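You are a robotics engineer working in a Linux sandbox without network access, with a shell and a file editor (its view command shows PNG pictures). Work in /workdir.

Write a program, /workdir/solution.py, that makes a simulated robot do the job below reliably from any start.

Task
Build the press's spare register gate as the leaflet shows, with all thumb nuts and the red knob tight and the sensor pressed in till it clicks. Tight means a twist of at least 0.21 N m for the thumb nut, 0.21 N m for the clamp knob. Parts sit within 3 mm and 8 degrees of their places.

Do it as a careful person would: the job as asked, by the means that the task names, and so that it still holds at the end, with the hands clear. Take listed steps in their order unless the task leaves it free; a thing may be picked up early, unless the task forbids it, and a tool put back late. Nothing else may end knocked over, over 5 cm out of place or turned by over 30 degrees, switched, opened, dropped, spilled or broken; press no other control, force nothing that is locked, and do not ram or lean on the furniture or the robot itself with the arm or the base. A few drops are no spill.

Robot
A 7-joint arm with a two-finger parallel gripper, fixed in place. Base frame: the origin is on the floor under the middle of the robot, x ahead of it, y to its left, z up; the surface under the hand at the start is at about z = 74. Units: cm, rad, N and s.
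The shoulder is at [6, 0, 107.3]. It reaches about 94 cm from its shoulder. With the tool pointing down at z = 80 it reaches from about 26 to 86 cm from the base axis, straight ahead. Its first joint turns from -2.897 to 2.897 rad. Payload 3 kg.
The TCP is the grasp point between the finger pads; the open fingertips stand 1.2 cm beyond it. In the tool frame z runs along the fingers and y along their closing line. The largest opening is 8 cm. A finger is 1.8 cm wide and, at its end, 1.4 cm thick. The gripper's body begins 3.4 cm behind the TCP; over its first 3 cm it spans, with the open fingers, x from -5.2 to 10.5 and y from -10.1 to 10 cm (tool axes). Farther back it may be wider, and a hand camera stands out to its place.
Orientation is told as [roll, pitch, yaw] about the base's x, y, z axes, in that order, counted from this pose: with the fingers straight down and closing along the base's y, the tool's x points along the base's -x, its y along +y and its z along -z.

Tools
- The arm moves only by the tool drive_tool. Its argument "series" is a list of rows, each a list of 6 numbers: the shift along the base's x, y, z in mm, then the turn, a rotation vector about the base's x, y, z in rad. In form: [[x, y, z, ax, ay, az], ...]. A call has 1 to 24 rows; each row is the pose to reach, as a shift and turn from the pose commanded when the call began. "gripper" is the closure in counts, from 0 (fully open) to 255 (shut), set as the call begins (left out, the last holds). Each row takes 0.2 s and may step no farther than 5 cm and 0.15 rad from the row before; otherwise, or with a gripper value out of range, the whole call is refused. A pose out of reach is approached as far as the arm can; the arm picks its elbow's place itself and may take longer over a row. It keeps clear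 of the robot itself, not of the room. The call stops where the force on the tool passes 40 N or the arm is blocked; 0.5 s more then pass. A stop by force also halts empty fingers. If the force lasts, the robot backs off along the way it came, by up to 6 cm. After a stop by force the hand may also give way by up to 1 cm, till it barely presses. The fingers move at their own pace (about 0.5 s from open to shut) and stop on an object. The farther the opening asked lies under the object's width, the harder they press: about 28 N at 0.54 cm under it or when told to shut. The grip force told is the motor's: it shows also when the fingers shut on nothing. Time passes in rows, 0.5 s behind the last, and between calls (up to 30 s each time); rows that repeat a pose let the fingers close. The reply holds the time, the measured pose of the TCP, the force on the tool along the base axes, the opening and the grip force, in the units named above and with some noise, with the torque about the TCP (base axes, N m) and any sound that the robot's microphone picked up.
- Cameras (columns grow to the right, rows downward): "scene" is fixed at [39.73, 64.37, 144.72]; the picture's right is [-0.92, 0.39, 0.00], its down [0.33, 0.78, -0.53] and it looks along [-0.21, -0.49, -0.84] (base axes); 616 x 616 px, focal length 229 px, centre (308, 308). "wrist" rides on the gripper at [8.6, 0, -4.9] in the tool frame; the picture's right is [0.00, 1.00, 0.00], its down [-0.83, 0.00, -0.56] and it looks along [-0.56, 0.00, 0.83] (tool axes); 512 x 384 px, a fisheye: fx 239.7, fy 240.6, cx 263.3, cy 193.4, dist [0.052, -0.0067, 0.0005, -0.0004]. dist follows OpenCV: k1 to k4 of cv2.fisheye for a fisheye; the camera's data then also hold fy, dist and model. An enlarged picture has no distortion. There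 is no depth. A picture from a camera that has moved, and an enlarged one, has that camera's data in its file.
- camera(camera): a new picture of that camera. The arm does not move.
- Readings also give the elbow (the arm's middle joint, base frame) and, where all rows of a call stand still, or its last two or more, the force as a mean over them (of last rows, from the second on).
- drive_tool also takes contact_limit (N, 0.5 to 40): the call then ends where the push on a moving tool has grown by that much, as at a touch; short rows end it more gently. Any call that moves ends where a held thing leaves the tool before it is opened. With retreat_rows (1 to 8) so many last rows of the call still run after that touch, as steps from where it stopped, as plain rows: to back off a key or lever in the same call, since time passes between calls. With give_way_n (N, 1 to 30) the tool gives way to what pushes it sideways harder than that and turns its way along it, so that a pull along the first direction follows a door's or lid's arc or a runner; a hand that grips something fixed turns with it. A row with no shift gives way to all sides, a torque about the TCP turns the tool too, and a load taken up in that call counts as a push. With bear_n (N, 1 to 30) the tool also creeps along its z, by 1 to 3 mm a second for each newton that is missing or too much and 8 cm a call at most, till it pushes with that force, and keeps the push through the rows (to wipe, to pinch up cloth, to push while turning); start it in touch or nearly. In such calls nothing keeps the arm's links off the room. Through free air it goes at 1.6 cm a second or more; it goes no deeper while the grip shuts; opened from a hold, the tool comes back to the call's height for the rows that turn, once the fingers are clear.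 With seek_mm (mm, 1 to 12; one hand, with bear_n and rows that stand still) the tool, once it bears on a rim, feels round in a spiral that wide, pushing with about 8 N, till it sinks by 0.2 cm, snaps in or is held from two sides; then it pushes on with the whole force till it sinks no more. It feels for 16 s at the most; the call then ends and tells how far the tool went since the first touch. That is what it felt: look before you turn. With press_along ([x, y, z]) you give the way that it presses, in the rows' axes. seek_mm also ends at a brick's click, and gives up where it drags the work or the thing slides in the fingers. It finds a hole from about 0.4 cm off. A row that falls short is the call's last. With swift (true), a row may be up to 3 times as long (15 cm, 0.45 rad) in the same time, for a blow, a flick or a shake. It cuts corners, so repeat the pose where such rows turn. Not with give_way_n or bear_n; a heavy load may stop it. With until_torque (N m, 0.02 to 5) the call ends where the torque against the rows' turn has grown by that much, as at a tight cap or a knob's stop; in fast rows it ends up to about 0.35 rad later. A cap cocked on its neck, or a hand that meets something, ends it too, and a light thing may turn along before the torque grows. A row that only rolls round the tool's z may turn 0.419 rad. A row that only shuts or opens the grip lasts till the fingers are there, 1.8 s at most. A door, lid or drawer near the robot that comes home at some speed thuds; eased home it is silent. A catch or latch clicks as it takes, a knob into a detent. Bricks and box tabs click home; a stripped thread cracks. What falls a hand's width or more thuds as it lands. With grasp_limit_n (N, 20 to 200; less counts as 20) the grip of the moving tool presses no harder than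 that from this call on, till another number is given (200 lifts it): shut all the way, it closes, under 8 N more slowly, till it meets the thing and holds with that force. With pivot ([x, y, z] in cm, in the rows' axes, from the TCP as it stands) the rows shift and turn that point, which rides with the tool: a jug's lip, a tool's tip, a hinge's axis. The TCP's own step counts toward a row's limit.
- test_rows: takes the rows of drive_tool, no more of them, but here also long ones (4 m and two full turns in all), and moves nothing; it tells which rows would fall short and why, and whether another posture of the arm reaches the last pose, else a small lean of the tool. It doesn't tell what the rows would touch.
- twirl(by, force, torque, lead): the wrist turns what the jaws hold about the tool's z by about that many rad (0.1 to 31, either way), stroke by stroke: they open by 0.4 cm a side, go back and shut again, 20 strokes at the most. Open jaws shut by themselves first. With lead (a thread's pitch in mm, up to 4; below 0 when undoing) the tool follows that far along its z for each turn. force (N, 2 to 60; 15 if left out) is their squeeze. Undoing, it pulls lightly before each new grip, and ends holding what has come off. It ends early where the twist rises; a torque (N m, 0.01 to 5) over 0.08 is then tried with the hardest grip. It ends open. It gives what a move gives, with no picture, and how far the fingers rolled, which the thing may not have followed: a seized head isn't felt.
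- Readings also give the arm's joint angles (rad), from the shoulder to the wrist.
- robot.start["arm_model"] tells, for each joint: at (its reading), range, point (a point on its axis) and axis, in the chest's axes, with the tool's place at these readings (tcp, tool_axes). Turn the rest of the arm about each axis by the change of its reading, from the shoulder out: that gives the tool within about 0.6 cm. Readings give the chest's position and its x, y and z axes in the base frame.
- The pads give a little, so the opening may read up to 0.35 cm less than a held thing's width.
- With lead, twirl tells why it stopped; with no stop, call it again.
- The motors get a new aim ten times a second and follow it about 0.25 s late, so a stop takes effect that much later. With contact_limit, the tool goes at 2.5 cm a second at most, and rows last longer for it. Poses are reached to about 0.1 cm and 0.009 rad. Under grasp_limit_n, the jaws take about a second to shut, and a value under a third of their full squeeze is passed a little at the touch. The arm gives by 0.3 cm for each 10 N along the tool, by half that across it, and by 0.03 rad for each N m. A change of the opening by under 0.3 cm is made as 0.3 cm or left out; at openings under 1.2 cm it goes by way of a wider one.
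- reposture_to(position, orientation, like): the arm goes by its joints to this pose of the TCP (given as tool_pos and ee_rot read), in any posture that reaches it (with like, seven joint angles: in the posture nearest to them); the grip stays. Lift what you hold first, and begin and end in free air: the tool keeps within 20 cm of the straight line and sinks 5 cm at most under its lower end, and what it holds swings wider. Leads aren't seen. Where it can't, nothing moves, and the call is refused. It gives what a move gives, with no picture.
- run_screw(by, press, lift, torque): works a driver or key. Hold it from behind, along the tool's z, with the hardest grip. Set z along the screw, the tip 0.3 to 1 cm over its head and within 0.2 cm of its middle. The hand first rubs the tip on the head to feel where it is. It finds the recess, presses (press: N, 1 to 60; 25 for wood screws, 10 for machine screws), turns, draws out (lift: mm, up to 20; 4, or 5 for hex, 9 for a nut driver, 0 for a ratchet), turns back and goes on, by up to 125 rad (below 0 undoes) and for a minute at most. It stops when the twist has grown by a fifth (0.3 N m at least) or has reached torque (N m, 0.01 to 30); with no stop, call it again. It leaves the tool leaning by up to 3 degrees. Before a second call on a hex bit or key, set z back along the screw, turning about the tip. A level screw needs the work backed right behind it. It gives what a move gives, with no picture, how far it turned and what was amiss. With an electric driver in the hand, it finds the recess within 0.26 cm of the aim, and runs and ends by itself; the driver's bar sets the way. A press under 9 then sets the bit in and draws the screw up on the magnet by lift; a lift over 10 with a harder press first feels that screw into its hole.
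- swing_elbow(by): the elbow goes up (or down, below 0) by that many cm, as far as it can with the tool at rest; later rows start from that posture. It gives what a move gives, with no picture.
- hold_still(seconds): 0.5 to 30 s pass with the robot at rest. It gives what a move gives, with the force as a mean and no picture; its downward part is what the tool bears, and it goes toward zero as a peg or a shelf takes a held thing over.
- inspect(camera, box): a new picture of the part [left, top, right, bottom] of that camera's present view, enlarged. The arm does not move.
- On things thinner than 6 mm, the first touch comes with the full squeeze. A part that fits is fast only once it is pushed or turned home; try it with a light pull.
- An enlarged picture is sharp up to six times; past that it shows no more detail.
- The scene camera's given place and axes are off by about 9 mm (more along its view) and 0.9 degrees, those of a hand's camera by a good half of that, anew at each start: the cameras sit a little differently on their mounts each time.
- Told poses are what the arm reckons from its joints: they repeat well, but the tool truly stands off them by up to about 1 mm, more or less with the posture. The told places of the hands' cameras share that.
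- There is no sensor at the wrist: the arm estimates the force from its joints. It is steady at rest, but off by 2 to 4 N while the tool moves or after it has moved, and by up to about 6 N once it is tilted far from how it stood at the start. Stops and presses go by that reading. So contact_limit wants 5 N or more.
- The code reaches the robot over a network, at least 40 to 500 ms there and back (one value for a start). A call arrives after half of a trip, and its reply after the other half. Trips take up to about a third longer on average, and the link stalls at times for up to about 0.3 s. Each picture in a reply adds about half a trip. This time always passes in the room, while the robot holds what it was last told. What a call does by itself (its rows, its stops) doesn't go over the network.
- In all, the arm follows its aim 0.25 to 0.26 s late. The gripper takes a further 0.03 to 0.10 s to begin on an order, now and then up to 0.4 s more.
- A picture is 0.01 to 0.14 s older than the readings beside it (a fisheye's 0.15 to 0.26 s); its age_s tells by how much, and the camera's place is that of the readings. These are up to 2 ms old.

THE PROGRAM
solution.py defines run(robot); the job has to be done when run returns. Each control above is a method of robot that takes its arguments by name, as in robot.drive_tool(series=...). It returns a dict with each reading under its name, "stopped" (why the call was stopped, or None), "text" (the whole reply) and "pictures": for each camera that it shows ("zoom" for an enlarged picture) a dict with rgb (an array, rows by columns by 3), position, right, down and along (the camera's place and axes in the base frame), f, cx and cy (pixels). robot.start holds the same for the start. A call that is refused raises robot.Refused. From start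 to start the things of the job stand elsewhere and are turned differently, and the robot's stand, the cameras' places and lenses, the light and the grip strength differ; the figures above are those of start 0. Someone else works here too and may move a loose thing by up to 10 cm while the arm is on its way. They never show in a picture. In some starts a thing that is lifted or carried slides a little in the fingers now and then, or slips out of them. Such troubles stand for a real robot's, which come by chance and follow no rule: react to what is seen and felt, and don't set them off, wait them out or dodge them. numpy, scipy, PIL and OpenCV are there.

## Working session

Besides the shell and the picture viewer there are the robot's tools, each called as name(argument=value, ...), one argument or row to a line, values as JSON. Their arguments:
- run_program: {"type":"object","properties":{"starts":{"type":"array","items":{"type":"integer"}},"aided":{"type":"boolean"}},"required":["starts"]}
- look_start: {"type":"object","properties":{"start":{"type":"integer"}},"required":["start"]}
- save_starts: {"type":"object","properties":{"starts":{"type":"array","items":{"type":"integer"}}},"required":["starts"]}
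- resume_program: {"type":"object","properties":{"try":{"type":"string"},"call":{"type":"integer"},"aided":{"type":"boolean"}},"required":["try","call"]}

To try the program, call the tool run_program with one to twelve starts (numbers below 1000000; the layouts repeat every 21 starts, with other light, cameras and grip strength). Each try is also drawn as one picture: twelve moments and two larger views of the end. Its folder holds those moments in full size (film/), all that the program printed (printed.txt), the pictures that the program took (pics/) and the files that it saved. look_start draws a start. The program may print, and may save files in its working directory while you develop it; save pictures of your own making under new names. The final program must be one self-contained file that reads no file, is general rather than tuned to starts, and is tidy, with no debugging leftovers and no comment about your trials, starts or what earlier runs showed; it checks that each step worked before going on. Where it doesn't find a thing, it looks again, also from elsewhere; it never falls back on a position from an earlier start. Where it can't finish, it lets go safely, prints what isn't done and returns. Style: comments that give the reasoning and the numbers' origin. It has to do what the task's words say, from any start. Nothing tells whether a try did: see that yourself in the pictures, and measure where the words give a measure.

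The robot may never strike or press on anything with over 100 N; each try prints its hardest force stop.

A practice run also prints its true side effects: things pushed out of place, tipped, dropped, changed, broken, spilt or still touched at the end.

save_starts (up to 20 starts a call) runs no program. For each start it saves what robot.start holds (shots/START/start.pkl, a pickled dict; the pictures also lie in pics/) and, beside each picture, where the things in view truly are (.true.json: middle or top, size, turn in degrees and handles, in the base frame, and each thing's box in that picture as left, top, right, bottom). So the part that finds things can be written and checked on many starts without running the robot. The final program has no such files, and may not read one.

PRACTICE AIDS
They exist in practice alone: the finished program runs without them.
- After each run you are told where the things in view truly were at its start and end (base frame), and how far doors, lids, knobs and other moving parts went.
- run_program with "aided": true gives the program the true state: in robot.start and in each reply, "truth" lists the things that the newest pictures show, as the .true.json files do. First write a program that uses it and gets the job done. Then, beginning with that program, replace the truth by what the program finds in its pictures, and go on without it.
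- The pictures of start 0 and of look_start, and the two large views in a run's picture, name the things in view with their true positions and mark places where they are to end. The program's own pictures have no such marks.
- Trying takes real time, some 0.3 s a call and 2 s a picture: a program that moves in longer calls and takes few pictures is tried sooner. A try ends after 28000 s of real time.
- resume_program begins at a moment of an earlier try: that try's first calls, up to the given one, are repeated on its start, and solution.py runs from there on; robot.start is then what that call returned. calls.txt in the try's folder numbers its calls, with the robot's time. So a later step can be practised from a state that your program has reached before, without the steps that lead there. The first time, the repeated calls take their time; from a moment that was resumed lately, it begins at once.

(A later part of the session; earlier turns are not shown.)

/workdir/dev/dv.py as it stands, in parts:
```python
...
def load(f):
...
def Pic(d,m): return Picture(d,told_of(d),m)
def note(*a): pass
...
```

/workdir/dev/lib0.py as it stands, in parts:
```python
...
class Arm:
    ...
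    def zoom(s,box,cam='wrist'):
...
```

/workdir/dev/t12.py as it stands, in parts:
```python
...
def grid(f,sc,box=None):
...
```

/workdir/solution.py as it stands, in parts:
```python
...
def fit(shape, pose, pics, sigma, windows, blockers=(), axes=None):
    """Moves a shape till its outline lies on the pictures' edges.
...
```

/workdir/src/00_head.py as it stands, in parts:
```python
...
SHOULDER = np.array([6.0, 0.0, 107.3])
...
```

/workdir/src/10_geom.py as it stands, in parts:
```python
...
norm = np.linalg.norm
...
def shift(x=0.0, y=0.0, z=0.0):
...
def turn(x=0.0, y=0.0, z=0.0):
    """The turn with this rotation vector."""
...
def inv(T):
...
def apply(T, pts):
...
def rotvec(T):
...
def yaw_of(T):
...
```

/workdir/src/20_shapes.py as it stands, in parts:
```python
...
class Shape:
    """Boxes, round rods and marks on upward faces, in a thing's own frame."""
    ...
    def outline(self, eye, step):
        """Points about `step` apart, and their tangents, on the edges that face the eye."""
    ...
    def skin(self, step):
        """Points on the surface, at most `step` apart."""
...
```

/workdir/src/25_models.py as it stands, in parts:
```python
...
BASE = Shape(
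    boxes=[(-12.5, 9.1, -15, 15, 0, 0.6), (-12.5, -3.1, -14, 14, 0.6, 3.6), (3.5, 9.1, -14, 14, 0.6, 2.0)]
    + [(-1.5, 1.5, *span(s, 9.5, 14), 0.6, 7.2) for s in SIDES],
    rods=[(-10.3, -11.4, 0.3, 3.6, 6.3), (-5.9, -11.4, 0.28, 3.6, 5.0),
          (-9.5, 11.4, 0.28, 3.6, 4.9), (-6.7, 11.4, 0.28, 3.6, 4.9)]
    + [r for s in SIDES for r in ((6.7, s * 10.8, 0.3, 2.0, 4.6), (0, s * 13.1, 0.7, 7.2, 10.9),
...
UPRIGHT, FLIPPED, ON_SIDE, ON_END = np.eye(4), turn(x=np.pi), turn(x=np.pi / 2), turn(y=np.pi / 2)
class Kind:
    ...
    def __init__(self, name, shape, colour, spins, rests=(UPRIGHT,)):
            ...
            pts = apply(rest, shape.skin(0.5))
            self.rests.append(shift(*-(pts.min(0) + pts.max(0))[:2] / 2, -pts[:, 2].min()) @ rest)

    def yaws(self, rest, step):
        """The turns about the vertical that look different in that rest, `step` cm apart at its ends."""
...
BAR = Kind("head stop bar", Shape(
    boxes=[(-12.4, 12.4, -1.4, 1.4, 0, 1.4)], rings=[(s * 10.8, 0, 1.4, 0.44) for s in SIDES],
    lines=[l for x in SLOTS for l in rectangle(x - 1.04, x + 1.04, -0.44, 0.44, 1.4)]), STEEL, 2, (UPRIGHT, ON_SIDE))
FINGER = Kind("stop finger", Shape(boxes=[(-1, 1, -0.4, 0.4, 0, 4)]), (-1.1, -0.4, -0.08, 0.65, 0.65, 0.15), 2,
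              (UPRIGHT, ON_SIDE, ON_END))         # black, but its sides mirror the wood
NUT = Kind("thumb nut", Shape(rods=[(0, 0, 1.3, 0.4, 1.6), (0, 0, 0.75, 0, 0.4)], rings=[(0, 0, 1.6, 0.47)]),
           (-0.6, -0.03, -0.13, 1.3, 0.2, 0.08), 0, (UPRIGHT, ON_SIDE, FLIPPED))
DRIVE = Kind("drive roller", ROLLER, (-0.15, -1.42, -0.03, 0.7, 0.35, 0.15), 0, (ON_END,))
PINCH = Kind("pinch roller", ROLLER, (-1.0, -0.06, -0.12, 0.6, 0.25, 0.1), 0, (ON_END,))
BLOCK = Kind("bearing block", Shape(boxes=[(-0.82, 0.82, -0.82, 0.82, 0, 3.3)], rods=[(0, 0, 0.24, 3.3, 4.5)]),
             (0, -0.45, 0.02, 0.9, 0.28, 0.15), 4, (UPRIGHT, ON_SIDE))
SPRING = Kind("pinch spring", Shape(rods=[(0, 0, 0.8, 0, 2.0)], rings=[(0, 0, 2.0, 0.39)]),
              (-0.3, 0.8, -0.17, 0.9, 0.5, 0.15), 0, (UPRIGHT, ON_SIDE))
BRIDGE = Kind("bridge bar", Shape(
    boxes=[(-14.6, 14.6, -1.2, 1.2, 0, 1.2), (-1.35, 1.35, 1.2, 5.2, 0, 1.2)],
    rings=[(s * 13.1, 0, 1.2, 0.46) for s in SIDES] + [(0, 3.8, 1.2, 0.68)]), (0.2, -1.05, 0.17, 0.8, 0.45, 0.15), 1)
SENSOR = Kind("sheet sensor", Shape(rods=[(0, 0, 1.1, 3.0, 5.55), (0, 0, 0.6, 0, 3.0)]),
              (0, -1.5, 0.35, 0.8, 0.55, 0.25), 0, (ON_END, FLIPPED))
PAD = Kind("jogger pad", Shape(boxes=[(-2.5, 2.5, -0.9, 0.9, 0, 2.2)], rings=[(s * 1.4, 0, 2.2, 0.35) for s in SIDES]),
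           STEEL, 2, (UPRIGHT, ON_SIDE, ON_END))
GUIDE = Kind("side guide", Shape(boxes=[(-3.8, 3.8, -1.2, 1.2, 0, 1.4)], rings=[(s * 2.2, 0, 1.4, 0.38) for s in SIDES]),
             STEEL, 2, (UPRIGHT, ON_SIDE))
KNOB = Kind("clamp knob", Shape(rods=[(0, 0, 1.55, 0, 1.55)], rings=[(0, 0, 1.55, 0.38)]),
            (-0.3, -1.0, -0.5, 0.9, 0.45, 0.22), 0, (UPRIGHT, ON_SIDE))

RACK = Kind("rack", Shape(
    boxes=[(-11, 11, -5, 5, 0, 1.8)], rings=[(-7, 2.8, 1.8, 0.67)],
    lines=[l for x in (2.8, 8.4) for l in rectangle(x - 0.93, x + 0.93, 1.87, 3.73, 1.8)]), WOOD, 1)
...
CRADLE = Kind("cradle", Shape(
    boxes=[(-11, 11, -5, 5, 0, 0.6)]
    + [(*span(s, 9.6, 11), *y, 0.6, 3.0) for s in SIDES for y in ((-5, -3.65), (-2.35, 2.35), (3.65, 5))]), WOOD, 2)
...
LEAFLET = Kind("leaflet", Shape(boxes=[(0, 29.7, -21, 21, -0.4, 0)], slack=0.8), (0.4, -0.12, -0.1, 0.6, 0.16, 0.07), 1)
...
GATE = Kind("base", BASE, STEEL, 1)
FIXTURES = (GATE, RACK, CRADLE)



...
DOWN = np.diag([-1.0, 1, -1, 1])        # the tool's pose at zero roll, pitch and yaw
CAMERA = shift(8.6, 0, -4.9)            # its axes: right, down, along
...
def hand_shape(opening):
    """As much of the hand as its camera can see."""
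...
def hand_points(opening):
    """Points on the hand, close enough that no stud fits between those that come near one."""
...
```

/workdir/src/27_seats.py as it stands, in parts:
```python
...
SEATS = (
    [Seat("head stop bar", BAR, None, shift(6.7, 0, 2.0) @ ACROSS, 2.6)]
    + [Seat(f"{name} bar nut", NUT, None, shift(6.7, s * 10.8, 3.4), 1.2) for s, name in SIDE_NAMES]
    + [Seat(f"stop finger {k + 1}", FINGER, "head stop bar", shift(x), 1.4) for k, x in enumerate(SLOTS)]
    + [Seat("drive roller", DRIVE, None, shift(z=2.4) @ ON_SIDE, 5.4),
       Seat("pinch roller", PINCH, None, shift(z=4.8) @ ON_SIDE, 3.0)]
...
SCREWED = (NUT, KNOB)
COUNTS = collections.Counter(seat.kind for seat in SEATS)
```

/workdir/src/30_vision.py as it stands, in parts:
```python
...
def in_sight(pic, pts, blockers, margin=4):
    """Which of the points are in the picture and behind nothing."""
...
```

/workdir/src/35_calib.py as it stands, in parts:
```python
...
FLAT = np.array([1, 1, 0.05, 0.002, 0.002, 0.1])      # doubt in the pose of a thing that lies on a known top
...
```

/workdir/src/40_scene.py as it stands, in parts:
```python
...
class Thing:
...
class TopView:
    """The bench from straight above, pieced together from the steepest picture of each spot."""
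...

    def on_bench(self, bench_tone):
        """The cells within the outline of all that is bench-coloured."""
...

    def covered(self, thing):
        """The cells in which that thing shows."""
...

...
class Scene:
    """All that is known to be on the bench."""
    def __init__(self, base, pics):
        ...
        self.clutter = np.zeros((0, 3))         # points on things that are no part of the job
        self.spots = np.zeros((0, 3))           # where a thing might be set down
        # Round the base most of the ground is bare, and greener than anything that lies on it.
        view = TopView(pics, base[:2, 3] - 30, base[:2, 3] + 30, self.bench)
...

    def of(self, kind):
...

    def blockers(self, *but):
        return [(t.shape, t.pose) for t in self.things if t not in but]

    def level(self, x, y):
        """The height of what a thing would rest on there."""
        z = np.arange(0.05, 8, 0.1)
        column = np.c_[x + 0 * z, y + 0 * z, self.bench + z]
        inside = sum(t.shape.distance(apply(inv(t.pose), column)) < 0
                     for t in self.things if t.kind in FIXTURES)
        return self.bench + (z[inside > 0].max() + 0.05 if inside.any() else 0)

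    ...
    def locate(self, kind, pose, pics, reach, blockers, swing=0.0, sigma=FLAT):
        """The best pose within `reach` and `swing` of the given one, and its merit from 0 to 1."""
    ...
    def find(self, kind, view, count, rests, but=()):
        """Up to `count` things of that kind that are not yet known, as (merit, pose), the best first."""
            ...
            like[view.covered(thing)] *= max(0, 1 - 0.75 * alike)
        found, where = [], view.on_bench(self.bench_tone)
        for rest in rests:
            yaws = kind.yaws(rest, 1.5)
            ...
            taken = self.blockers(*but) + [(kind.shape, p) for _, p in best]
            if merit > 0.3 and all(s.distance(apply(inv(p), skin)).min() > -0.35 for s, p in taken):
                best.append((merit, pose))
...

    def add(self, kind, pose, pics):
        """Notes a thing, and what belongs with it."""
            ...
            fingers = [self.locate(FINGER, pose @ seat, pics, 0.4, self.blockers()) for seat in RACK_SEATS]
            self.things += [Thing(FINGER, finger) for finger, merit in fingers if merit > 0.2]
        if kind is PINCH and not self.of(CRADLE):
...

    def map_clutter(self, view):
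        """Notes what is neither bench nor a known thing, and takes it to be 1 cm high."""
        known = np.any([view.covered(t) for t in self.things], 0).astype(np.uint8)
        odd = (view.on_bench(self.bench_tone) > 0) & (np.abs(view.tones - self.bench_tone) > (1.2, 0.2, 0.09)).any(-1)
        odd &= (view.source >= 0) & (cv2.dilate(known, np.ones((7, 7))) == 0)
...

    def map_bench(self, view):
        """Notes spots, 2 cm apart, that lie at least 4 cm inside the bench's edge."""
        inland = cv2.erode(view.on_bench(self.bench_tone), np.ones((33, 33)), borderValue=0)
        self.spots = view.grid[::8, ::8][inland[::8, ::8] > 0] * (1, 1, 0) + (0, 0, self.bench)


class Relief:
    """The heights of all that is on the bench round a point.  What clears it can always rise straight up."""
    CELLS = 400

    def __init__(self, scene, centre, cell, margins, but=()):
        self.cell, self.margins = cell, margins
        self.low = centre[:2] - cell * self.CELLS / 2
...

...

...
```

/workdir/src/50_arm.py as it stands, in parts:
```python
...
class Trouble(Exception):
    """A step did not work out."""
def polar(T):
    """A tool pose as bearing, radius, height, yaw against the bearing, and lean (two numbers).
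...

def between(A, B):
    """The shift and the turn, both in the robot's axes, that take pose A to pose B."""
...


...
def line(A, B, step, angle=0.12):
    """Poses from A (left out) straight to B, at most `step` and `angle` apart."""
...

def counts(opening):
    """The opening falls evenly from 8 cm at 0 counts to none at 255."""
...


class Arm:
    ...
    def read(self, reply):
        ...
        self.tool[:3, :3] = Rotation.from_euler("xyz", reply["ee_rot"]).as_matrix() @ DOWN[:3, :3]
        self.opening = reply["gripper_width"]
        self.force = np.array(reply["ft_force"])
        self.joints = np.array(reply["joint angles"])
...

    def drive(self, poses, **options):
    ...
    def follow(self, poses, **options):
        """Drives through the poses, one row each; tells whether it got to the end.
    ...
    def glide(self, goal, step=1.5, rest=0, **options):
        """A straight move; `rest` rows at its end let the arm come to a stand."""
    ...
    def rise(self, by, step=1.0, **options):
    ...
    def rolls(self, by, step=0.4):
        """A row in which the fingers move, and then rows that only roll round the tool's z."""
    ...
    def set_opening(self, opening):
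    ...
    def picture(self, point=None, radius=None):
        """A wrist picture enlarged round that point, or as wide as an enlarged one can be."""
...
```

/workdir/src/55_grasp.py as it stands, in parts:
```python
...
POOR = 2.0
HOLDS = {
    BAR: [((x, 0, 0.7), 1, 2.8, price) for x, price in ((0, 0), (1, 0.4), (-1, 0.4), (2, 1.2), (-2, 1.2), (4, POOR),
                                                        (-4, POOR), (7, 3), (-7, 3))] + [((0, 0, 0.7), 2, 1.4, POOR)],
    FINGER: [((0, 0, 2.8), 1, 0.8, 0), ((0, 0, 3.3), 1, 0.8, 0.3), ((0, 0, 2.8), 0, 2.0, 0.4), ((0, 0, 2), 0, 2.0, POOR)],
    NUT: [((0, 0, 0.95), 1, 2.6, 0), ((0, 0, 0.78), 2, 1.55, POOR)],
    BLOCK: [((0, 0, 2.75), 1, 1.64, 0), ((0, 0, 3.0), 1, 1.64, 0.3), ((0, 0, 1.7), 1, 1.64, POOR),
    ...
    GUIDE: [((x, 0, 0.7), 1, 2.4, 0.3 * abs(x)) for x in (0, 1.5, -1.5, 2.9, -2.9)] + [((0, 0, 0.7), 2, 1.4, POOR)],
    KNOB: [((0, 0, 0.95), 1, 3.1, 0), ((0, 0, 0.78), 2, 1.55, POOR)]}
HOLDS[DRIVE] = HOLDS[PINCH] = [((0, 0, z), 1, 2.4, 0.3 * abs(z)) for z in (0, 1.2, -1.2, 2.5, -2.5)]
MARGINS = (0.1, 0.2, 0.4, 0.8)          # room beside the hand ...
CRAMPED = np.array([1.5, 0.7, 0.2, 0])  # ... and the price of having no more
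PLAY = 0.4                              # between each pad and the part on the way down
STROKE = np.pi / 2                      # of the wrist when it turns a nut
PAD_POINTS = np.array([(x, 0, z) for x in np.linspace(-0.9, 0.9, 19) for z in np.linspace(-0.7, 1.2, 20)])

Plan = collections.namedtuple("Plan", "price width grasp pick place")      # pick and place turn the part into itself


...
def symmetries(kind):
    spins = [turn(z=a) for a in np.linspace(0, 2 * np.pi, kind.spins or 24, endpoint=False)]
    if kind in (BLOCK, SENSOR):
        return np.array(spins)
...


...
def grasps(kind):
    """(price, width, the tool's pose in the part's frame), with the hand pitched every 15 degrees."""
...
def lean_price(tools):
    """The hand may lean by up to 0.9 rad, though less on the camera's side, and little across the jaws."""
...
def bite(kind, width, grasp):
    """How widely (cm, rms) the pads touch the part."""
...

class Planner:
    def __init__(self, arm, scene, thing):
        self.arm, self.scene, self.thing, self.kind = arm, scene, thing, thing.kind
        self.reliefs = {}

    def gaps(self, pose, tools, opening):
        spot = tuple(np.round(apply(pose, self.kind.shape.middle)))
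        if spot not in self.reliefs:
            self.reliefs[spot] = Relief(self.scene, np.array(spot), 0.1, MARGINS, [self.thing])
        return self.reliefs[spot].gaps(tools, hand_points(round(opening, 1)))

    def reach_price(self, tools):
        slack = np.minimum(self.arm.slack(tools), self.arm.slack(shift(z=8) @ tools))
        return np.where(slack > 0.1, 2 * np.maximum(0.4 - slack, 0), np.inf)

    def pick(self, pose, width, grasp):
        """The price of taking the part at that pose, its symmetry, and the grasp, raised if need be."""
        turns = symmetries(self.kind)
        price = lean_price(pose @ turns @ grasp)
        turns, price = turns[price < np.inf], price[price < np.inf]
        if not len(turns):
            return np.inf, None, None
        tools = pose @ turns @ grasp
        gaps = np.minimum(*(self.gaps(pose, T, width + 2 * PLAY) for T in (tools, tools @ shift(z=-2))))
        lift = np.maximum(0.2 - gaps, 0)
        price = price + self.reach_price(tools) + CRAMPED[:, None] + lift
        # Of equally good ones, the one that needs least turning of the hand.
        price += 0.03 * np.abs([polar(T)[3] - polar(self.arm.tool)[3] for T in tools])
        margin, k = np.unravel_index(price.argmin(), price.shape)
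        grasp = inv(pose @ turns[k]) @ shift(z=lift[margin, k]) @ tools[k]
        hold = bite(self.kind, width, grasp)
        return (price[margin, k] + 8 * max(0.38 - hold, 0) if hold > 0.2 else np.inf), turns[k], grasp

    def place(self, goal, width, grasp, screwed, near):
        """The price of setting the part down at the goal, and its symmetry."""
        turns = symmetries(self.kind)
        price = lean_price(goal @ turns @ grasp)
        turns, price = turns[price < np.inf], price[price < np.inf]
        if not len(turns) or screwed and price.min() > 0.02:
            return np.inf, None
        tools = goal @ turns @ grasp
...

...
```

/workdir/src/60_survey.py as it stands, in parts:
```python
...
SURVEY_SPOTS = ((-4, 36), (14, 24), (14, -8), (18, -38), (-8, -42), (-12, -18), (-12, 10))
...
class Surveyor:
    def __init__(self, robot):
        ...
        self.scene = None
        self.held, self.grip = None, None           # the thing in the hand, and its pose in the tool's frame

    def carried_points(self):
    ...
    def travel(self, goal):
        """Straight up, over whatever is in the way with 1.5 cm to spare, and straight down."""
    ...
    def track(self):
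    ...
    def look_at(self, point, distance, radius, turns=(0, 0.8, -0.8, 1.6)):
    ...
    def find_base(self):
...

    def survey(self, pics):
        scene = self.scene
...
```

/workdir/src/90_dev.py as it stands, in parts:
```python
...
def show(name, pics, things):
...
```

```bash
cd /workdir; python - <<'E'
def sub(f,a,b):
    s=open(f).read(); assert a in s,(f,a); open(f,'w').write(s.replace(a,b,1))
def cut(f,a,b,new):
    s=open(f).read(); i=s.index(a); j=s.index(b,i) if b else len(s); open(f,'w').write(s[:i]+new+s[j:])
f='src/40_scene.py'
cut(f,'    def on_bench(self, bench_tone):','    def covered(','''    def within(self, outline):
        """The cells inside a convex outline."""
        corners = np.round((outline - self.grid[0, 0, :2]) / self.CELL).astype(np.int32)
        return cv2.fillConvexPoly(np.zeros(self.source.shape, np.uint8), corners, 1) > 0

''')
sub(f,'''        self.spots = np.zeros((0, 3))           # where a thing might be set down
''','''        self.outline = None                     # of the bench top
        self.ghosts = []                        # finds that a closer look did not bear out
''')
sub(f,"view.on_bench(self.bench_tone)\n        for rest","view.within(self.outline)\n        for rest")
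sub(f,"odd = (view.on_bench(self.bench_tone) > 0) &","odd = view.within(self.outline) &")
cut(f,'    def map_bench(self, view):','class Relief','''    def map_bench(self, view):
        """Notes the outline of all that is bench-coloured."""
        green = (np.abs(view.tones - self.bench_tone) < (0.8, 0.12, 0.05)).all(-1).astype(np.uint8)
        hull = cv2.convexHull(cv2.findNonZero(cv2.erode(green, np.ones((5, 5)))))
        self.outline = view.grid[0, 0, :2] + hull[:, 0] * view.CELL

    def inland(self, point):
        """How far a point lies inside the bench's edge."""
        return cv2.pointPolygonTest(self.outline.astype(np.float32), tuple(map(float, point[:2])), True)


''')
sub(f,'''    def blockers(self, *but):''','''    def loose(self, kinds=COUNTS):
        return [t for t in self.things if t.kind in kinds and not t.seated]

    def blockers(self, *but):''')
sub(f,"for t in self.things if t.kind in FIXTURES)","for t in self.things if t.kind in FIXTURES or t.seated)")
sub(f,"z = np.arange(0.05, 8, 0.1)","z = np.arange(0.05, 13, 0.1)")
sub(f,'''            if merit > 0.3 and all(''','''            ghost = any(g.kind is kind and norm(between(g.pose, pose)[:3]) < 0.7 for g in self.ghosts)
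            if merit > 0.3 and not ghost and all(''')
f='src/25_models.py'
sub(f,'''            self.rests.append(shift(*-(pts.min(0) + pts.max(0))[:2] / 2, -pts[:, 2].min()) @ rest)
''','''            self.rests.append(shift(*-(pts.min(0) + pts.max(0))[:2] / 2, -pts[:, 2].min()) @ rest)
        self.bench_rests = list(self.rests)
''')
sub(f,"(-0.3, -1.0, -0.5, 0.9, 0.45, 0.22), 0, (UPRIGHT, ON_SIDE))","(-0.3, -1.0, -0.5, 0.9, 0.45, 0.22), 0, (UPRIGHT, ON_SIDE, FLIPPED))")
sub(f,'Shape(rods=[(0, 0, 1.55, 0, 1.55)], rings=[(0, 0, 1.55, 0.38)])','Shape(rods=[(0, 0, 1.55, 0.4, 1.6), (0, 0, 0.75, 0, 0.4)], rings=[(0, 0, 1.6, 0.45)])')
sub(f,"FIXTURES = (GATE, RACK, CRADLE)\n\n","FIXTURES = (GATE, RACK, CRADLE)\n")
# geometry helpers move up
s=open('src/50_arm.py').read(); i=s.index('def between'); j=s.index('def counts')
open('src/10_geom.py','a').write('\n\n'+s[i:j].rstrip()+'\n'); open('src/50_arm.py','w').write(s[:i]+s[j:])

f='src/55_grasp.py'
sub(f,"NUT: [((0, 0, 0.95), 1, 2.6, 0), ((0, 0, 0.78), 2, 1.55, POOR)]","NUT: [((0, 0, 1.0), 1, 2.8, 0), ((0, 0, 0.8), 2, 1.6, POOR)]")
sub(f,"KNOB: [((0, 0, 0.95), 1, 3.1, 0), ((0, 0, 0.78), 2, 1.55, POOR)]","KNOB: [((0, 0, 1.0), 1, 3.2, 0), ((0, 0, 0.8), 2, 1.6, POOR)]")
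sub(f,"STROKE = np.pi / 2                      # of the wrist when it turns a nut\n","RELEASE = 0.25                          # and when they let go of it\nDETOUR = 3.5                            # the price from which it pays to set a part down and take it anew\n")
sub(f,'''Plan = collections.namedtuple("Plan", "price width grasp pick place")      # pick and place turn the part into itself
''','''# The tool's pose in the part's frame, and where the part is set down on its way (None: in its seat).
Plan = collections.namedtuple("Plan", "price thing width grasp stage")
''')
sub(f,"if kind in (BLOCK, SENSOR):","if kind in (BLOCK, SENSOR, NUT, KNOB):")
cut(f,'class Planner:',None,'''class Planner:
    def __init__(self, arm, scene, thing):
        self.arm, self.scene, self.thing, self.kind = arm, scene, thing, thing.kind
        self.reliefs = {}

    def gaps(self, pose, tools, opening):
        spot = tuple(np.round(apply(pose, self.kind.shape.middle)))
        if spot not in self.reliefs:
            self.reliefs[spot] = Relief(self.scene, np.array(spot), 0.1, MARGINS, [self.thing])
        return self.reliefs[spot].gaps(tools, hand_points(round(opening, 1)))

    def reach_price(self, tools):
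        slack = np.minimum(*self.arm.slack(np.vstack([tools, shift(z=8) @ tools])).reshape(2, -1))
        return np.where(slack > 0.1, 2 * np.maximum(0.4 - slack, 0), np.inf)

    def options(self, pose, grasp, near):
        """The turns of the part into itself that leave the hand upright enough, and their prices."""
        turns = symmetries(self.kind)
        price = lean_price(pose @ turns @ grasp)
        turns, price = turns[price < np.inf], price[price < np.inf]
        # Of equally good ones, the one that needs least turning of the hand.
        return turns, price + 0.03 * np.abs([polar(T)[3] - polar(near)[3] for T in pose @ turns @ grasp])

    def pick(self, pose, width, grasp):
        """The price of taking the part at that pose, and the grasp, turned and raised as need be."""
        turns, price = self.options(pose, grasp, self.arm.tool)
        if not len(turns):
            return np.inf, None
        tools = pose @ turns @ grasp
        gaps = np.minimum(*(self.gaps(pose, T, width + 2 * PLAY) for T in (tools, tools @ shift(z=-2))))
        lift = np.maximum(0.2 - gaps, 0)
        price = price + self.reach_price(tools) + CRAMPED[:, None] + lift
        margin, k = np.unravel_index(price.argmin(), price.shape)
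        grasp = inv(pose) @ shift(z=lift[margin, k]) @ tools[k]
        hold = bite(self.kind, width, grasp)
        return (price[margin, k] + 8 * max(0.38 - hold, 0) if hold > 0.2 else np.inf), grasp

    def place(self, goal, width, grasp, near):
        """The price of setting the part down at the goal, and its turn into itself for that."""
        turns, price = self.options(goal, grasp, near)
        if not len(turns):
            return np.inf, None
        tools = goal @ turns @ grasp
        price += np.where(self.gaps(goal, tools, width + 2 * RELEASE) > 0.08, CRAMPED[:, None], np.inf).min(0)
        price += self.reach_price(tools)
        return price.min(), turns[price.argmin()]

    def arc(self, goal, width, grasp):
        """The longest clockwise stroke of the hand round a stud: its price, the nut's turn at its start, its length."""
        if grasp[2, 2] > -0.997:        # a leaning hand cannot roll about the stud
            return np.inf, None, 0
        step = 0.1
        turns = np.array([turn(z=a) for a in np.arange(3.3, -1.8, -step) - polar(goal @ grasp)[3]])
        tools = goal @ turns @ grasp
        free = (self.gaps(goal, tools, width + 2 * PLAY) > 0.12) & (self.reach_price(tools) < np.inf)
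        best = np.inf, None, 0
        for cramped, row in zip(CRAMPED[1:], free[1:]):
            for clear, run in itertools.groupby(range(len(row)), row.__getitem__):
                run = list(run)
                n = min(len(run) - 1, 30)
                if clear and n > 6 and cramped + 1 / (n * step) < best[0]:
                    best = cramped + 1 / (n * step), turns[run[(len(run) - n) // 2]], n * step
        return best

    def carry(self, start, goal, final=True):
        """The cheapest way to bring the part from one pose to the other with one grasp, or None."""
        turns = symmetries(self.kind)
        screwed = final and self.kind in SCREWED
        options = [(price + lean_price(start @ turns @ G).min() + lean_price(goal @ turns @ G).min(), price, width, G)
                   for price, width, G in grasps(self.kind) if (price < POOR or not final) and not (screwed and G[2, 2] > -0.99)]
        best, limit = None, 9.0
        for least, price, width, grasp in sorted(options, key=lambda o: o[0]):
            if least >= limit:
                break
            taking, grasp = self.pick(start, width, grasp)
            price += taking
            if price < limit:
                price += (self.arc(goal, width, grasp) if screwed else self.place(goal, width, grasp, start @ grasp))[0]
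            if price < limit:
                best, limit = Plan(price, self.thing, width, grasp, None if final else goal), price
        return best

    def stages(self, table=True):
        """For each way the part can lie, the roomiest spot on the bench within easy reach.

        A small part may also lie on the feed table: only up there can the hand lean 45 degrees
        toward its camera, which standing a fallen part up calls for.
        """
        scene, shape = self.scene, self.kind.shape
        spots = apply(scene.base.pose, [(x, y, 0) for x in range(-26, 32, 2) for y in range(-44, 45, 2)])
        spots = spots[[scene.inland(p) > shape.size / 2 + 4 for p in spots]]
        awkward = (0.5 * np.maximum(np.abs(norm(spots[:, :2] - SHOULDER[:2], axis=1) - 50) - 8, 0)
                   + 0.04 * norm(spots - self.thing.middle, axis=1))
        margins = np.array([1.5, 3, 4.5, 6, 8])
        relief = Relief(scene, scene.base.middle, 0.5, margins, [self.thing])
        found = []
        for rest in self.kind.bench_rests:
            for yaw in self.kind.yaws(rest, 0.8 * shape.size):
                lying = turn(z=yaw_of(scene.base.pose) + yaw) @ rest
                poses = np.array([shift(*p) @ lying for p in spots])
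                room = ((relief.gaps(poses, shape.skin(1.5)) > -0.2) * margins[:, None]).max(0)
                if room.any():
                    found.append(poses[np.where(room > 0, room - awkward, -np.inf).argmax()])
                high = shift(*apply(scene.base.pose, (-9, 0, 3.6))) @ lying
                if table and shape.size < 9 and relief.gaps(high[None], shape.skin(1.5))[0, 0] > -0.2:
                    found.append(high)
        return found

    def cheapest(self, start, stages):
        plans = [self.carry(start, stage, False) for stage in stages]
        return min(filter(None, plans), key=lambda plan: plan.price, default=None)

    def detour(self, goal):
        """The first move of a way to the goal over one or two stages, or None."""
        stages = self.stages()
        ready = [stage for stage in stages if (plan := self.carry(stage, goal)) and plan.price < DETOUR]
        return (self.cheapest(self.thing.pose, ready)
                or self.cheapest(self.thing.pose, [stage for stage in stages if self.cheapest(stage, ready[:4])]))
''')

f='src/60_survey.py'
cut(f,'    def survey(self, pics):',None,'''    def survey(self, pics=()):
        """Looks over the whole bench."""
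        scene = self.scene
        pics = list(pics) + [self.look_at(apply(scene.base.pose, (*spot, 0)), 37, 18.5) for spot in SURVEY_SPOTS]
        corners = apply(scene.base.pose, [(x, y, 0) for x in (-28, 36) for y in (-60, 54)])[:, :2]
        view = TopView([p for p in pics if p], corners.min(0), corners.max(0), scene.bench + 1)
        if scene.outline is None:
            scene.map_bench(view)
        scene.update(view)

    def look_round(self, point):
        """Looks at what lies within 15 cm of a point, from two sides because the towers hide much."""
        point = np.array([*point[:2], self.scene.bench])
        pics = [self.look_at(point, 34, 18, turns) for turns in ((0, -0.8), (1.6, 0.8))]
        if any(pics):
            self.scene.update(TopView([p for p in pics if p], point[:2] - 16, point[:2] + 16, point[2] + 1))
''')
f='src/40_scene.py'
sub(f,'''    def map_clutter(self, view):''','''    def update(self, view):
        """Forgets the things that this view shows to be gone, and looks in it for all that are missing."""
        for thing in self.loose() + self.of(RACK) + self.of(CRADLE):
            if view.shows(thing, self.blockers(thing)):
                thing.pose, merit = self.locate(thing.kind, thing.pose, view.pics, 0.5, self.blockers(thing), 0.1)
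                if merit < 0.3:
                    note("gone", thing.kind.name, merit)  # DEV
                    self.things.remove(thing)
        # Things are looked for as they usually lie before they are looked for toppled.  Large and
        # boldly coloured ones come first, and then no longer mislead the search for the others.
        order = (LEAFLET, RACK, DRIVE, PINCH, BRIDGE, BAR, GUIDE, PAD, SENSOR, KNOB, SPRING, BLOCK, NUT, FINGER)
        for usual, kind in itertools.product((True, False), order):
            missing = (COUNTS[kind] or 1) - len(self.of(kind))
            if missing > 0:
                for merit, pose in self.find(kind, view, missing, kind.rests[:1] if usual else kind.rests):
                    if merit > (0.55 if usual else 0.3):
                        note("found", kind.name, (inv(self.base.pose) @ pose)[:3, 3], pose[2, :3], merit)  # DEV
                        self.add(kind, pose, view.pics)
        self.map_clutter(view)

    def map_clutter(self, view):''')
sub(f,'''    def covered(self, thing):''','''    def shows(self, thing, blockers):
        """Whether a thing lies within the view, and most of it in sight."""
        pts = apply(thing.pose, thing.shape.skin(1.5))
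        inside = (pts[:, :2] > self.grid[0, 0, :2]) & (pts[:, :2] < self.grid[-1, -1, :2])
        return inside.all(1).mean() > 0.5 and np.any([in_sight(pic, pts, blockers) for pic in self.pics], 0).mean() > 0.5

    def covered(self, thing):''')
sub(f,'''            self.things += [Thing(FINGER, finger) for finger, merit in fingers if merit > 0.2]''','''            fingers = sorted(fingers, key=lambda f: -f[1])[:COUNTS[FINGER] - len(self.of(FINGER))]
            self.things += [Thing(FINGER, finger) for finger, merit in fingers if merit > 0.2]''')
E
cat > src/70_job.py <<'E'


# ---------------------------------------------------------------- handling a part
class Handler(Surveyor):
    def take(self, plan):
        """Measures the part from two heights on the way down, grips it and lifts it."""
        arm, scene, thing, grasp = self.arm, self.scene, plan.thing, plan.grasp
        blockers = scene.blockers(thing)
        self.travel(shift(z=10) @ thing.pose @ grasp)
        arm.set_opening(plan.width + 2 * PLAY)
        far = arm.picture(thing.middle, thing.shape.size / 2 + 3)
        pose, merit = scene.locate(thing.kind, thing.pose, [far], 1.0, blockers, 0.1)
        note("far", merit, between(thing.pose, pose))  # DEV
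        if merit > 0.4:
            thing.pose = pose
            arm.glide(shift(z=2) @ pose @ grasp @ shift(z=-2), 2.0, rest=2)
            near = arm.picture(thing.middle, thing.shape.size / 2 + 1)
            windows = (0.25, 0.15, 0.08, 0.08)
            thing.pose = fit(thing.shape, pose, [far, near], np.array([0.3, 0.3, 0.05, 0.005, 0.005, 0.05]), windows, blockers)[0]
            merit = fit(thing.shape, thing.pose, [near], 0.03 * FLAT, windows[2:], blockers)[1]
            note("near", merit, between(pose, thing.pose), "low", apply(thing.pose, thing.shape.skin(0.5))[:, 2].min() - scene.bench)  # DEV
            show("take", [far, near], [thing])  # DEV
        if merit < 0.4:
            scene.things.remove(thing)
            scene.ghosts.append(thing)
            raise Trouble(f"the {thing.kind.name} is not where it was")
        tool = thing.pose @ grasp
        arm.follow(line(arm.aim, tool @ shift(z=-2), 0.5) + line(tool @ shift(z=-2), tool, 0.4), contact_limit=7)
        note("down", arm.stopped, between(tool, arm.tool), arm.force)  # DEV
        if norm(between(tool, arm.tool)[:3]) > 0.3:
            raise Trouble(f"the hand met something on its way to the {thing.kind.name}")
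        arm.set_opening(0)
        note("shut", arm.opening, plan.width, arm.force, arm.squeeze)  # DEV
        if not -0.45 < arm.opening - plan.width < 0.25:
            raise Trouble(f"the fingers did not shut on the {thing.kind.name} as they should")
        # The jaws centre and square the part; the rest of its pose in the hand is as measured.
        off = inv(arm.tool) @ tool
        self.held, self.width = thing, arm.opening
        self.grip = shift(off[0, 3], 0, off[2, 3]) @ turn(y=rotvec(off)[1]) @ inv(grasp)
        arm.rise(3, 0.8, rest=1)
        self.track()
        self.check_grip()

    def check_grip(self):
        """Measures how the part lies in the hand, as it may have slid; returns the picture."""
        arm, thing = self.arm, self.held
        if arm.opening < self.width - 0.3:
            raise Trouble(f"the {thing.kind.name} slipped out of the hand")
        pic = arm.picture(thing.middle, min(thing.shape.size / 2 + 1.5, 7))
        pose, support = fit(thing.shape, thing.pose, [pic], np.array([0.1, 0.03, 0.1, 0.005, 0.03, 0.005]),
                            (0.3, 0.2, 0.1, 0.06, 0.06), self.scene.blockers(thing), arm.tool)
        note("in hand", support, between(self.grip @ shift(*thing.shape.middle), inv(arm.tool) @ pose @ shift(*thing.shape.middle)), arm.opening)  # DEV
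        self.grip = inv(arm.tool) @ pose
        self.track()
        show("hand", [pic], [thing])  # DEV
        return pic

    def let_go(self, rise):
        arm = self.arm
        arm.set_opening(self.width + 0.1 + 2 * RELEASE)
        self.held = None
        arm.rise(rise, rest=2)

    def set_down(self, stage):
        """Sets the part down gently at the stage, or as near above it as the fingers allow."""
        arm, thing = self.arm, self.held
        price, spin = Planner(arm, self.scene, thing).place(stage, self.width, inv(self.grip), arm.tool)
        if price == np.inf:
            raise Trouble(f"there is no room to set the {thing.kind.name} down")
        tool = stage @ spin @ inv(self.grip)
        self.travel(shift(z=2) @ tool)
        arm.glide(shift(z=-0.1) @ tool, 0.3, contact_limit=6)
        self.track()
        note("set down", arm.stopped, between(tool, arm.tool))  # DEV
        self.let_go(5)
        thing.pose = stage

    def lower(self, tool, gap):
        """Lowers the tool to within `gap` of that pose, feeling for the way in where the part meets a rim."""
        arm = self.arm
        for _ in range(3):
            free = arm.glide(shift(*arm.aim[:2, 3] - tool[:2, 3], -0.1) @ tool, 0.25, contact_limit=6)
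            note("lowered", free, between(tool, arm.tool), arm.force)  # DEV
            if arm.tool[2, 3] - tool[2, 3] > gap:
                arm.drive([arm.aim] * 2, bear_n=7, seek_mm=2.5, press_along=[0, 0, -1])
                note("sought", arm.stopped, between(tool, arm.tool), arm.force)  # DEV
            if arm.tool[2, 3] - tool[2, 3] < gap:
                return self.track()
        raise Trouble(f"the {self.held.kind.name} does not go in")


# ---------------------------------------------------------------- the job
LEAD = 0.125 / (2 * np.pi)      # cm per rad, measured on the studs
THREAD = 0.85                   # how far over its seat a nut meets the thread


class Job(Handler):
    def __init__(self, robot):
        super().__init__(robot)
        self.built = {}                 # seat's name: thing

    def carrier(self, seat):
        return self.scene.base if seat.on is None else self.built[seat.on]

    def goal(self, seat):
        return self.carrier(seat).pose @ seat.pose

    def insert(self, seat):
        arm, scene, thing, carrier = self.arm, self.scene, self.held, self.carrier(seat)
        planner = Planner(arm, scene, thing)
        if seat.kind in SCREWED:
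            price, spin, stroke = planner.arc(self.goal(seat), self.width, inv(self.grip))
        else:
            price, spin = planner.place(self.goal(seat), self.width, inv(self.grip), arm.tool)
        if price == np.inf:
            raise Trouble(f"the {thing.kind.name} lies badly in the hand")
        self.travel(shift(z=seat.entry + 1.0) @ self.goal(seat) @ spin @ inv(self.grip))
        pics = [self.check_grip(), arm.picture()]
        # The seat is measured from where the part was, so that the camera's errors cancel.
        seen, support = fit(carrier.shape, carrier.pose, pics, np.array([0.1, 0.1, 0.05, 0.002, 0.002, 0.004]),
                            (0.25, 0.15, 0.08, 0.08), scene.blockers(carrier))
        goal = seen @ seat.pose @ spin
        note("carrier", support, apply(inv(arm.tool) @ shift(*arm.tool[:3, 3]), goal[:3, 3] - (self.goal(seat) @ spin)[:3, 3]), between(carrier.pose, seen)[3:])  # DEV
        show("hover", pics, [thing, Thing(carrier.kind, seen)])  # DEV
        tool = goal @ inv(self.grip)
        arm.glide(shift(z=seat.entry + 0.25) @ tool, 0.3, rest=2)
        note("over rim", between(shift(z=seat.entry + 0.25) @ tool, arm.tool), arm.force)  # DEV
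        if seat.kind in SCREWED:
            self.lower(shift(z=THREAD) @ tool, 0.12)
            arm.drive(arm.rolls(stroke), bear_n=6)
            self.track()
        else:
            self.lower(tool, 1.2 if seat.kind is SENSOR else 0.15)
        self.let_go(0 if seat.kind in SCREWED else 3)
        after = arm.picture(thing.middle, min(thing.shape.size / 2 + 2, 9))
        pose, support = fit(thing.shape, thing.pose, [after], np.array([0.15, 0.15, 0.05, 0.02, 0.02, 0.02]),
                            (0.3, 0.2, 0.1, 0.06), scene.blockers(thing))
        note("seated", support, between(goal, pose))  # DEV
        thing.pose = pose  # DEV
        show("seated", [after], [thing])  # DEV
        thing.pose, thing.seated, self.built[seat.name] = pose @ inv(spin), True, thing

    def tighten(self, seat):
        """Runs the nut down stroke by stroke, in the arc that the towers leave free, until it is tight."""
        arm, thing = self.arm, self.built[seat.name]
        (_, _, z), _, width, _ = HOLDS[thing.kind][0]
        grasp = shift(z=z + 0.55) @ DOWN
        goal = self.goal(seat)
        price, spin, stroke = Planner(arm, self.scene, thing).arc(goal, width, grasp)
        if price == np.inf:
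            raise Trouble(f"there is no room to turn the {seat.name}")
        start, height = goal @ spin @ grasp, thing.pose[2, 3] - goal[2, 3]
        if norm((arm.tool - start)[:2, 3]) > 0.5:
            arm.set_opening(width + 2 * PLAY)
            self.travel(shift(z=height) @ start)
        stops, unseen = 0, np.inf
        for _ in range(int(60 / stroke) + 8):
            back = polar(arm.aim)[3] - polar(start)[3]
            arm.follow(arm.rolls(back) + [shift(z=height) @ start], gripper=counts(width + 2 * PLAY))
            if stops or unseen > 12:
                pic = arm.picture(thing.middle, 3)
                thing.pose, support = fit(thing.shape, shift(z=height) @ goal, [pic], np.array([0.02, 0.02, 0.2, 0.01, 0.01, 0]),
                                          (0.3, 0.2, 0.1, 0.06))
                note("nut", support, height, thing.pose[2, 3] - goal[2, 3], stroke)  # DEV
                show("nut", [pic], [thing])  # DEV
                height, unseen = max(thing.pose[2, 3] - goal[2, 3], 0), 0
            if stops == 3:
                break
            before = arm.tool
            arm.drive(arm.rolls(min(stroke, 0.8), 0.06) if stops else arm.rolls(stroke), gripper=255, until_torque=0.35)
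            rolled = abs(between(before, arm.tool)[5])
            if arm.stopped: note("  stroke", rolled, arm.stopped[:50], arm.force, arm.opening)  # DEV
            stops = stops + 1 if arm.stopped else 0
            height, unseen = max(height - LEAD * rolled, 0), unseen + rolled
            start = shift(*0.3 * (arm.tool - start)[:2, 3]) @ start        # the stud pulls the hand to its axis
        arm.rise(3)
        if stops < 3 or height > 0.2:
            raise Trouble(f"the {seat.name} does not come tight")

    def press(self, seat):
        """Pushes the sensor home with the shut fingertips."""
        arm, thing = self.arm, self.built[seat.name]
        goal = self.goal(seat)
        grasp = shift(z=thing.shape.high[2] + 1.2) @ DOWN
        price, spin = Planner(arm, self.scene, thing).place(goal, 0, grasp, arm.tool)
        tool = goal @ spin @ grasp
        arm.set_opening(0)
        self.travel(shift(z=2) @ tool)
        arm.glide(shift(z=-1.5) @ tool, 0.15, contact_limit=32)
        note("pressed", between(tool, arm.tool), arm.force, arm.text)  # DEV
        arm.glide(shift(z=3) @ tool, 1.0, rest=2)
        pic = arm.picture(thing.middle, 4)
        thing.pose, support = fit(thing.shape, goal, [pic], np.array([0.05, 0.05, 0.3, 0.01, 0.01, 0]), (0.5, 0.3, 0.1, 0.06), self.scene.blockers(thing))
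        note("sensor", support, between(goal, thing.pose))  # DEV
        show("pressed", [pic], [thing])  # DEV

    def choose(self, seat):
        """The next move toward that seat."""
        arm, scene, goal = self.arm, self.scene, self.goal(seat)
        planners = [Planner(arm, scene, thing) for thing in scene.loose([seat.kind])]
        plan = min(filter(None, (p.carry(p.thing.pose, goal) for p in planners)), key=lambda p: p.price, default=None)
        if plan is None or plan.price > DETOUR:
            plan = next(filter(None, (p.detour(goal) for p in planners)), plan)
        # A part that lies on the base would be in the way, or be shut in by the rollers.
        for thing in scene.loose():
            if scene.on_base(thing) and not (plan and plan.thing is thing):
                planner = Planner(arm, scene, thing)
                if away := planner.cheapest(thing.pose, planner.stages(table=False)):
                    return away
        if plan is None:
            raise Trouble(f"no way was found to take a {seat.kind.name}")
        return plan

    def install(self, seat):
        for _ in range(6):
            if seat.name in self.built:
                break
            plan = self.choose(seat)
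            note("plan", plan.thing.kind.name, plan.price, plan.thing.middle, "pitch", np.degrees(np.arccos(-(plan.thing.pose @ plan.grasp)[2, 2])), plan.stage is not None and plan.stage[:3, 3])  # DEV
            self.take(plan)
            if plan.stage is None:
                self.insert(seat)
            else:
                self.set_down(plan.stage)
        if seat.kind in SCREWED:
            self.tighten(seat)
        if seat.kind is SENSOR:
            self.press(seat)

    def build(self):
        if self.scene is None:
            self.survey(self.find_base())
        for seat in SEATS:
            if seat.name not in self.built:
                checkpoint(self, seat.name)  # DEV
                self.install(seat)


def run(robot):
    job = Job(robot)
    job = resumed(job)  # DEV
    job.build()
E
python - <<'E'
def sub(f,a,b):
    s=open(f).read(); assert a in s,(f,a); open(f,'w').write(s.replace(a,b,1))
sub('/workdir/src/40_scene.py','''    def blockers(self, *but):''','''    def on_base(self, thing):
        x, y, _ = apply(inv(self.base.pose), thing.middle)
        return BASE.low[0] < x < BASE.high[0] and abs(y) < 15

    def blockers(self, *but):''')
sub('/workdir/src/50_arm.py','''        self.opening = reply["gripper_width"]
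''','''        self.opening, self.squeeze = reply["gripper_width"], reply["gripper_force"]
''')
sub('/workdir/src/60_survey.py','''        self.held, self.grip = None, None           # the thing in the hand, and its pose in the tool's frame
''','''        self.held = None                # the thing in the hand,
        self.grip = None                # its pose in the tool's frame,
        self.width = None               # and the opening on it
''')
E
cat > dev/t18.py <<'E'
from dv import *
cal=pickle.load(open('cal008.pkl','rb'))
def scene_of(s):
    M,B=cal[s]
    pics=[Pic(load(f),M) for f in sorted(glob.glob(f'../runs/008_start{s}/pics/*zoom.png'))]
    for p in pics: p.hand=[(hand_shape(8.0),p.told@inv(CAMERA))]
    S=Scene(B,pics[:6]); c=apply(B,[(x,y,0) for x in (-26,34) for y in (-58,52)])
    V=TopView(pics,c.min(0)[:2],c.max(0)[:2],S.bench+1)
    S.map_bench(V); S.update(V); return S
for s in map(int,sys.argv[1:]):
    class R: start=pickle.load(open(f'../shots/{s}/start.pkl','rb'))
    t=time.time(); j=Job(R); S=j.scene=scene_of(s); out=f'{s} things {len(S.things)} clutter {len(S.clutter)} {time.time()-t:.0f}s: '; t=time.time()
    lean=lambda T:int(round(np.degrees(np.arccos(-T[2,2]))))
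    for seat in SEATS:
        for k in range(5):
            try: p=j.choose(seat)
            except Trouble: 
                out+=f'{seat.kind.name.split()[-1]} NONE; '; p=Plan(0,S.loose([seat.kind])[0],0,None,None); break
            out+=f'{p.thing.kind.name.split()[-1]} {p.price:.1f}/{lean(p.thing.pose@p.grasp)}'+('->stage ' if p.stage is not None else '; ')
            if p.stage is None: break
            p.thing.pose=p.stage
        th=p.thing; th.pose=j.goal(seat); th.seated=True; j.built[seat.name]=th
    print(out,round(time.time()-t),flush=True)
E
cd dev; (python t18.py 0 1 2 3 4 > /tmp/a 2>&1 &  python t18.py 5 6 7 8 9 > /tmp/b 2>&1; wait); cat /tmp/a /tmp/b
```

```text
0 things 25 clutter 979 20s: bar 1.9/15; nut NONE; nut NONE; finger 0.1/0; finger 0.1/0; finger 0.1/0; finger 0.1/0; roller 0.6/0->stage roller 2.5/21; roller 0.7/21; block 0.8/15; block 4.7/45->stage block 0.8/15; spring 0.2/0; spring 0.7/15; bar 0.4/0; nut NONE; nut NONE; sensor 0.2/0->stage sensor 2.5/45; pad 0.5/15; guide 0.8/0; knob NONE;  39
1 things 25 clutter 937 22s: bar 3.1/15; nut NONE; nut NONE; finger 0.1/0; finger 0.1/0; finger 0.1/0; finger 0.1/0; roller 2.3/0; roller 0.1/0; block 0.8/15; block 0.8/15; spring 0.2/0; spring 0.2/0; bar 0.4/0; nut NONE; nut NONE; sensor 2.2/45; pad 0.3/15; guide 1.6/15; knob NONE;  22
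2 things 25 clutter 799 14s: bar 2.7/15; nut NONE; nut NONE; finger 0.1/0; finger 0.1/0; finger 0.1/0; finger 0.1/0; roller 1.6/0; roller 0.3/15; block 0.8/15; block 1.0/15; spring 0.2/0; spring 0.2/0; bar 0.4/0; nut NONE; nut NONE; sensor NONE; pad 0.6/15; guide 0.8/15; knob NONE;  54
3 things 25 clutter 999 29s: bar 1.3/15; nut NONE; nut NONE; finger 0.1/0; finger 0.1/0; finger 0.1/0; finger 0.1/0; roller 0.9/0->stage roller 1.7/15; roller 0.1/0; block 0.7/15; block 0.8/15; spring 0.2/0; spring 0.2/0; bar 0.9/15; nut NONE; nut NONE; sensor 0.0/0->stage sensor 2.1/45; pad 0.8/15; guide 1.0/15; knob NONE;  25
4 things 25 clutter 950 18s: bar 0.8/0; nut NONE; nut NONE; finger 0.0/0; finger 0.1/0; finger 0.1/0; finger 0.1/0; roller NONE; roller 0.7/21; block 0.8/15; block 0.8/15; spring 0.2/0; spring 0.7/15; bar 0.5/0; nut NONE; nut NONE; sensor 2.2/45; pad 0.3/15; guide 0.7/15; knob NONE;  14
5 things 25 clutter 811 15s: block 0.1/0->stage bar 1.3/0; nut NONE; nut NONE; finger 0.1/0; finger 0.1/0; finger 0.1/0; finger 0.1/0; roller 1.6/0; roller 0.7/21; block 0.7/15; block 0.8/15; spring 0.2/0; spring 0.3/0; bar 0.6/0; nut NONE; nut NONE; sensor 2.1/45; pad 0.3/15; guide 0.7/15; knob NONE;  25
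6 things 25 clutter 924 21s: bar 0.7/0; nut NONE; nut NONE; finger 0.1/0; finger 0.1/0; finger 0.1/0; finger 0.1/0; roller 0.8/15->stage roller 3.2/15; roller 0.3/15; block 0.8/15; block 2.2/30; spring 0.2/0; spring 0.4/15; bar 0.4/0; nut NONE; nut NONE; sensor 0.0/0->stage sensor 2.1/45; pad 0.3/15; guide 1.2/0; knob NONE;  33
7 things 25 clutter 955 21s: bar 0.7/0; nut NONE; nut NONE; finger 0.1/0; finger 0.1/0; finger 0.1/0; finger 0.1/0; roller 2.4/0; roller 0.4/15; block 0.8/15; block 0.9/15; spring 0.3/0; spring 0.2/0; bar 0.4/0; nut NONE; nut NONE; sensor 0.0/0->stage sensor 2.5/45; pad 0.8/15; guide 2.3/15; knob NONE;  29
8 things 25 clutter 897 20s: bar 1.5/0; nut NONE; nut NONE; finger 0.0/0; finger 0.1/0; finger 0.1/0; finger 0.1/0; roller 0.6/0->stage roller 2.7/21; roller 0.1/0; block 0.8/15; block 0.9/15; spring 0.2/0; spring 0.6/15; bar 0.4/0; nut NONE; nut NONE; sensor 1.2/30->stage sensor 2.1/45; pad 0.2/15; guide 0.7/0; knob NONE;  28
9 things 25 clutter 962 19s: block 0.2/0->stage bar 0.5/0; nut NONE; nut NONE; finger 0.1/0; finger 0.1/0; finger 0.1/0; finger 0.1/0; roller 2.2/0; roller 0.1/0; block 0.7/15; block 0.8/15; spring 0.6/15; spring 0.8/15; bar 0.4/0; nut NONE; nut NONE; sensor 0.3/15->stage sensor 2.2/45; pad 1.4/15; guide 3.2/0->stage guide 1.0/0; knob NONE;  26
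```

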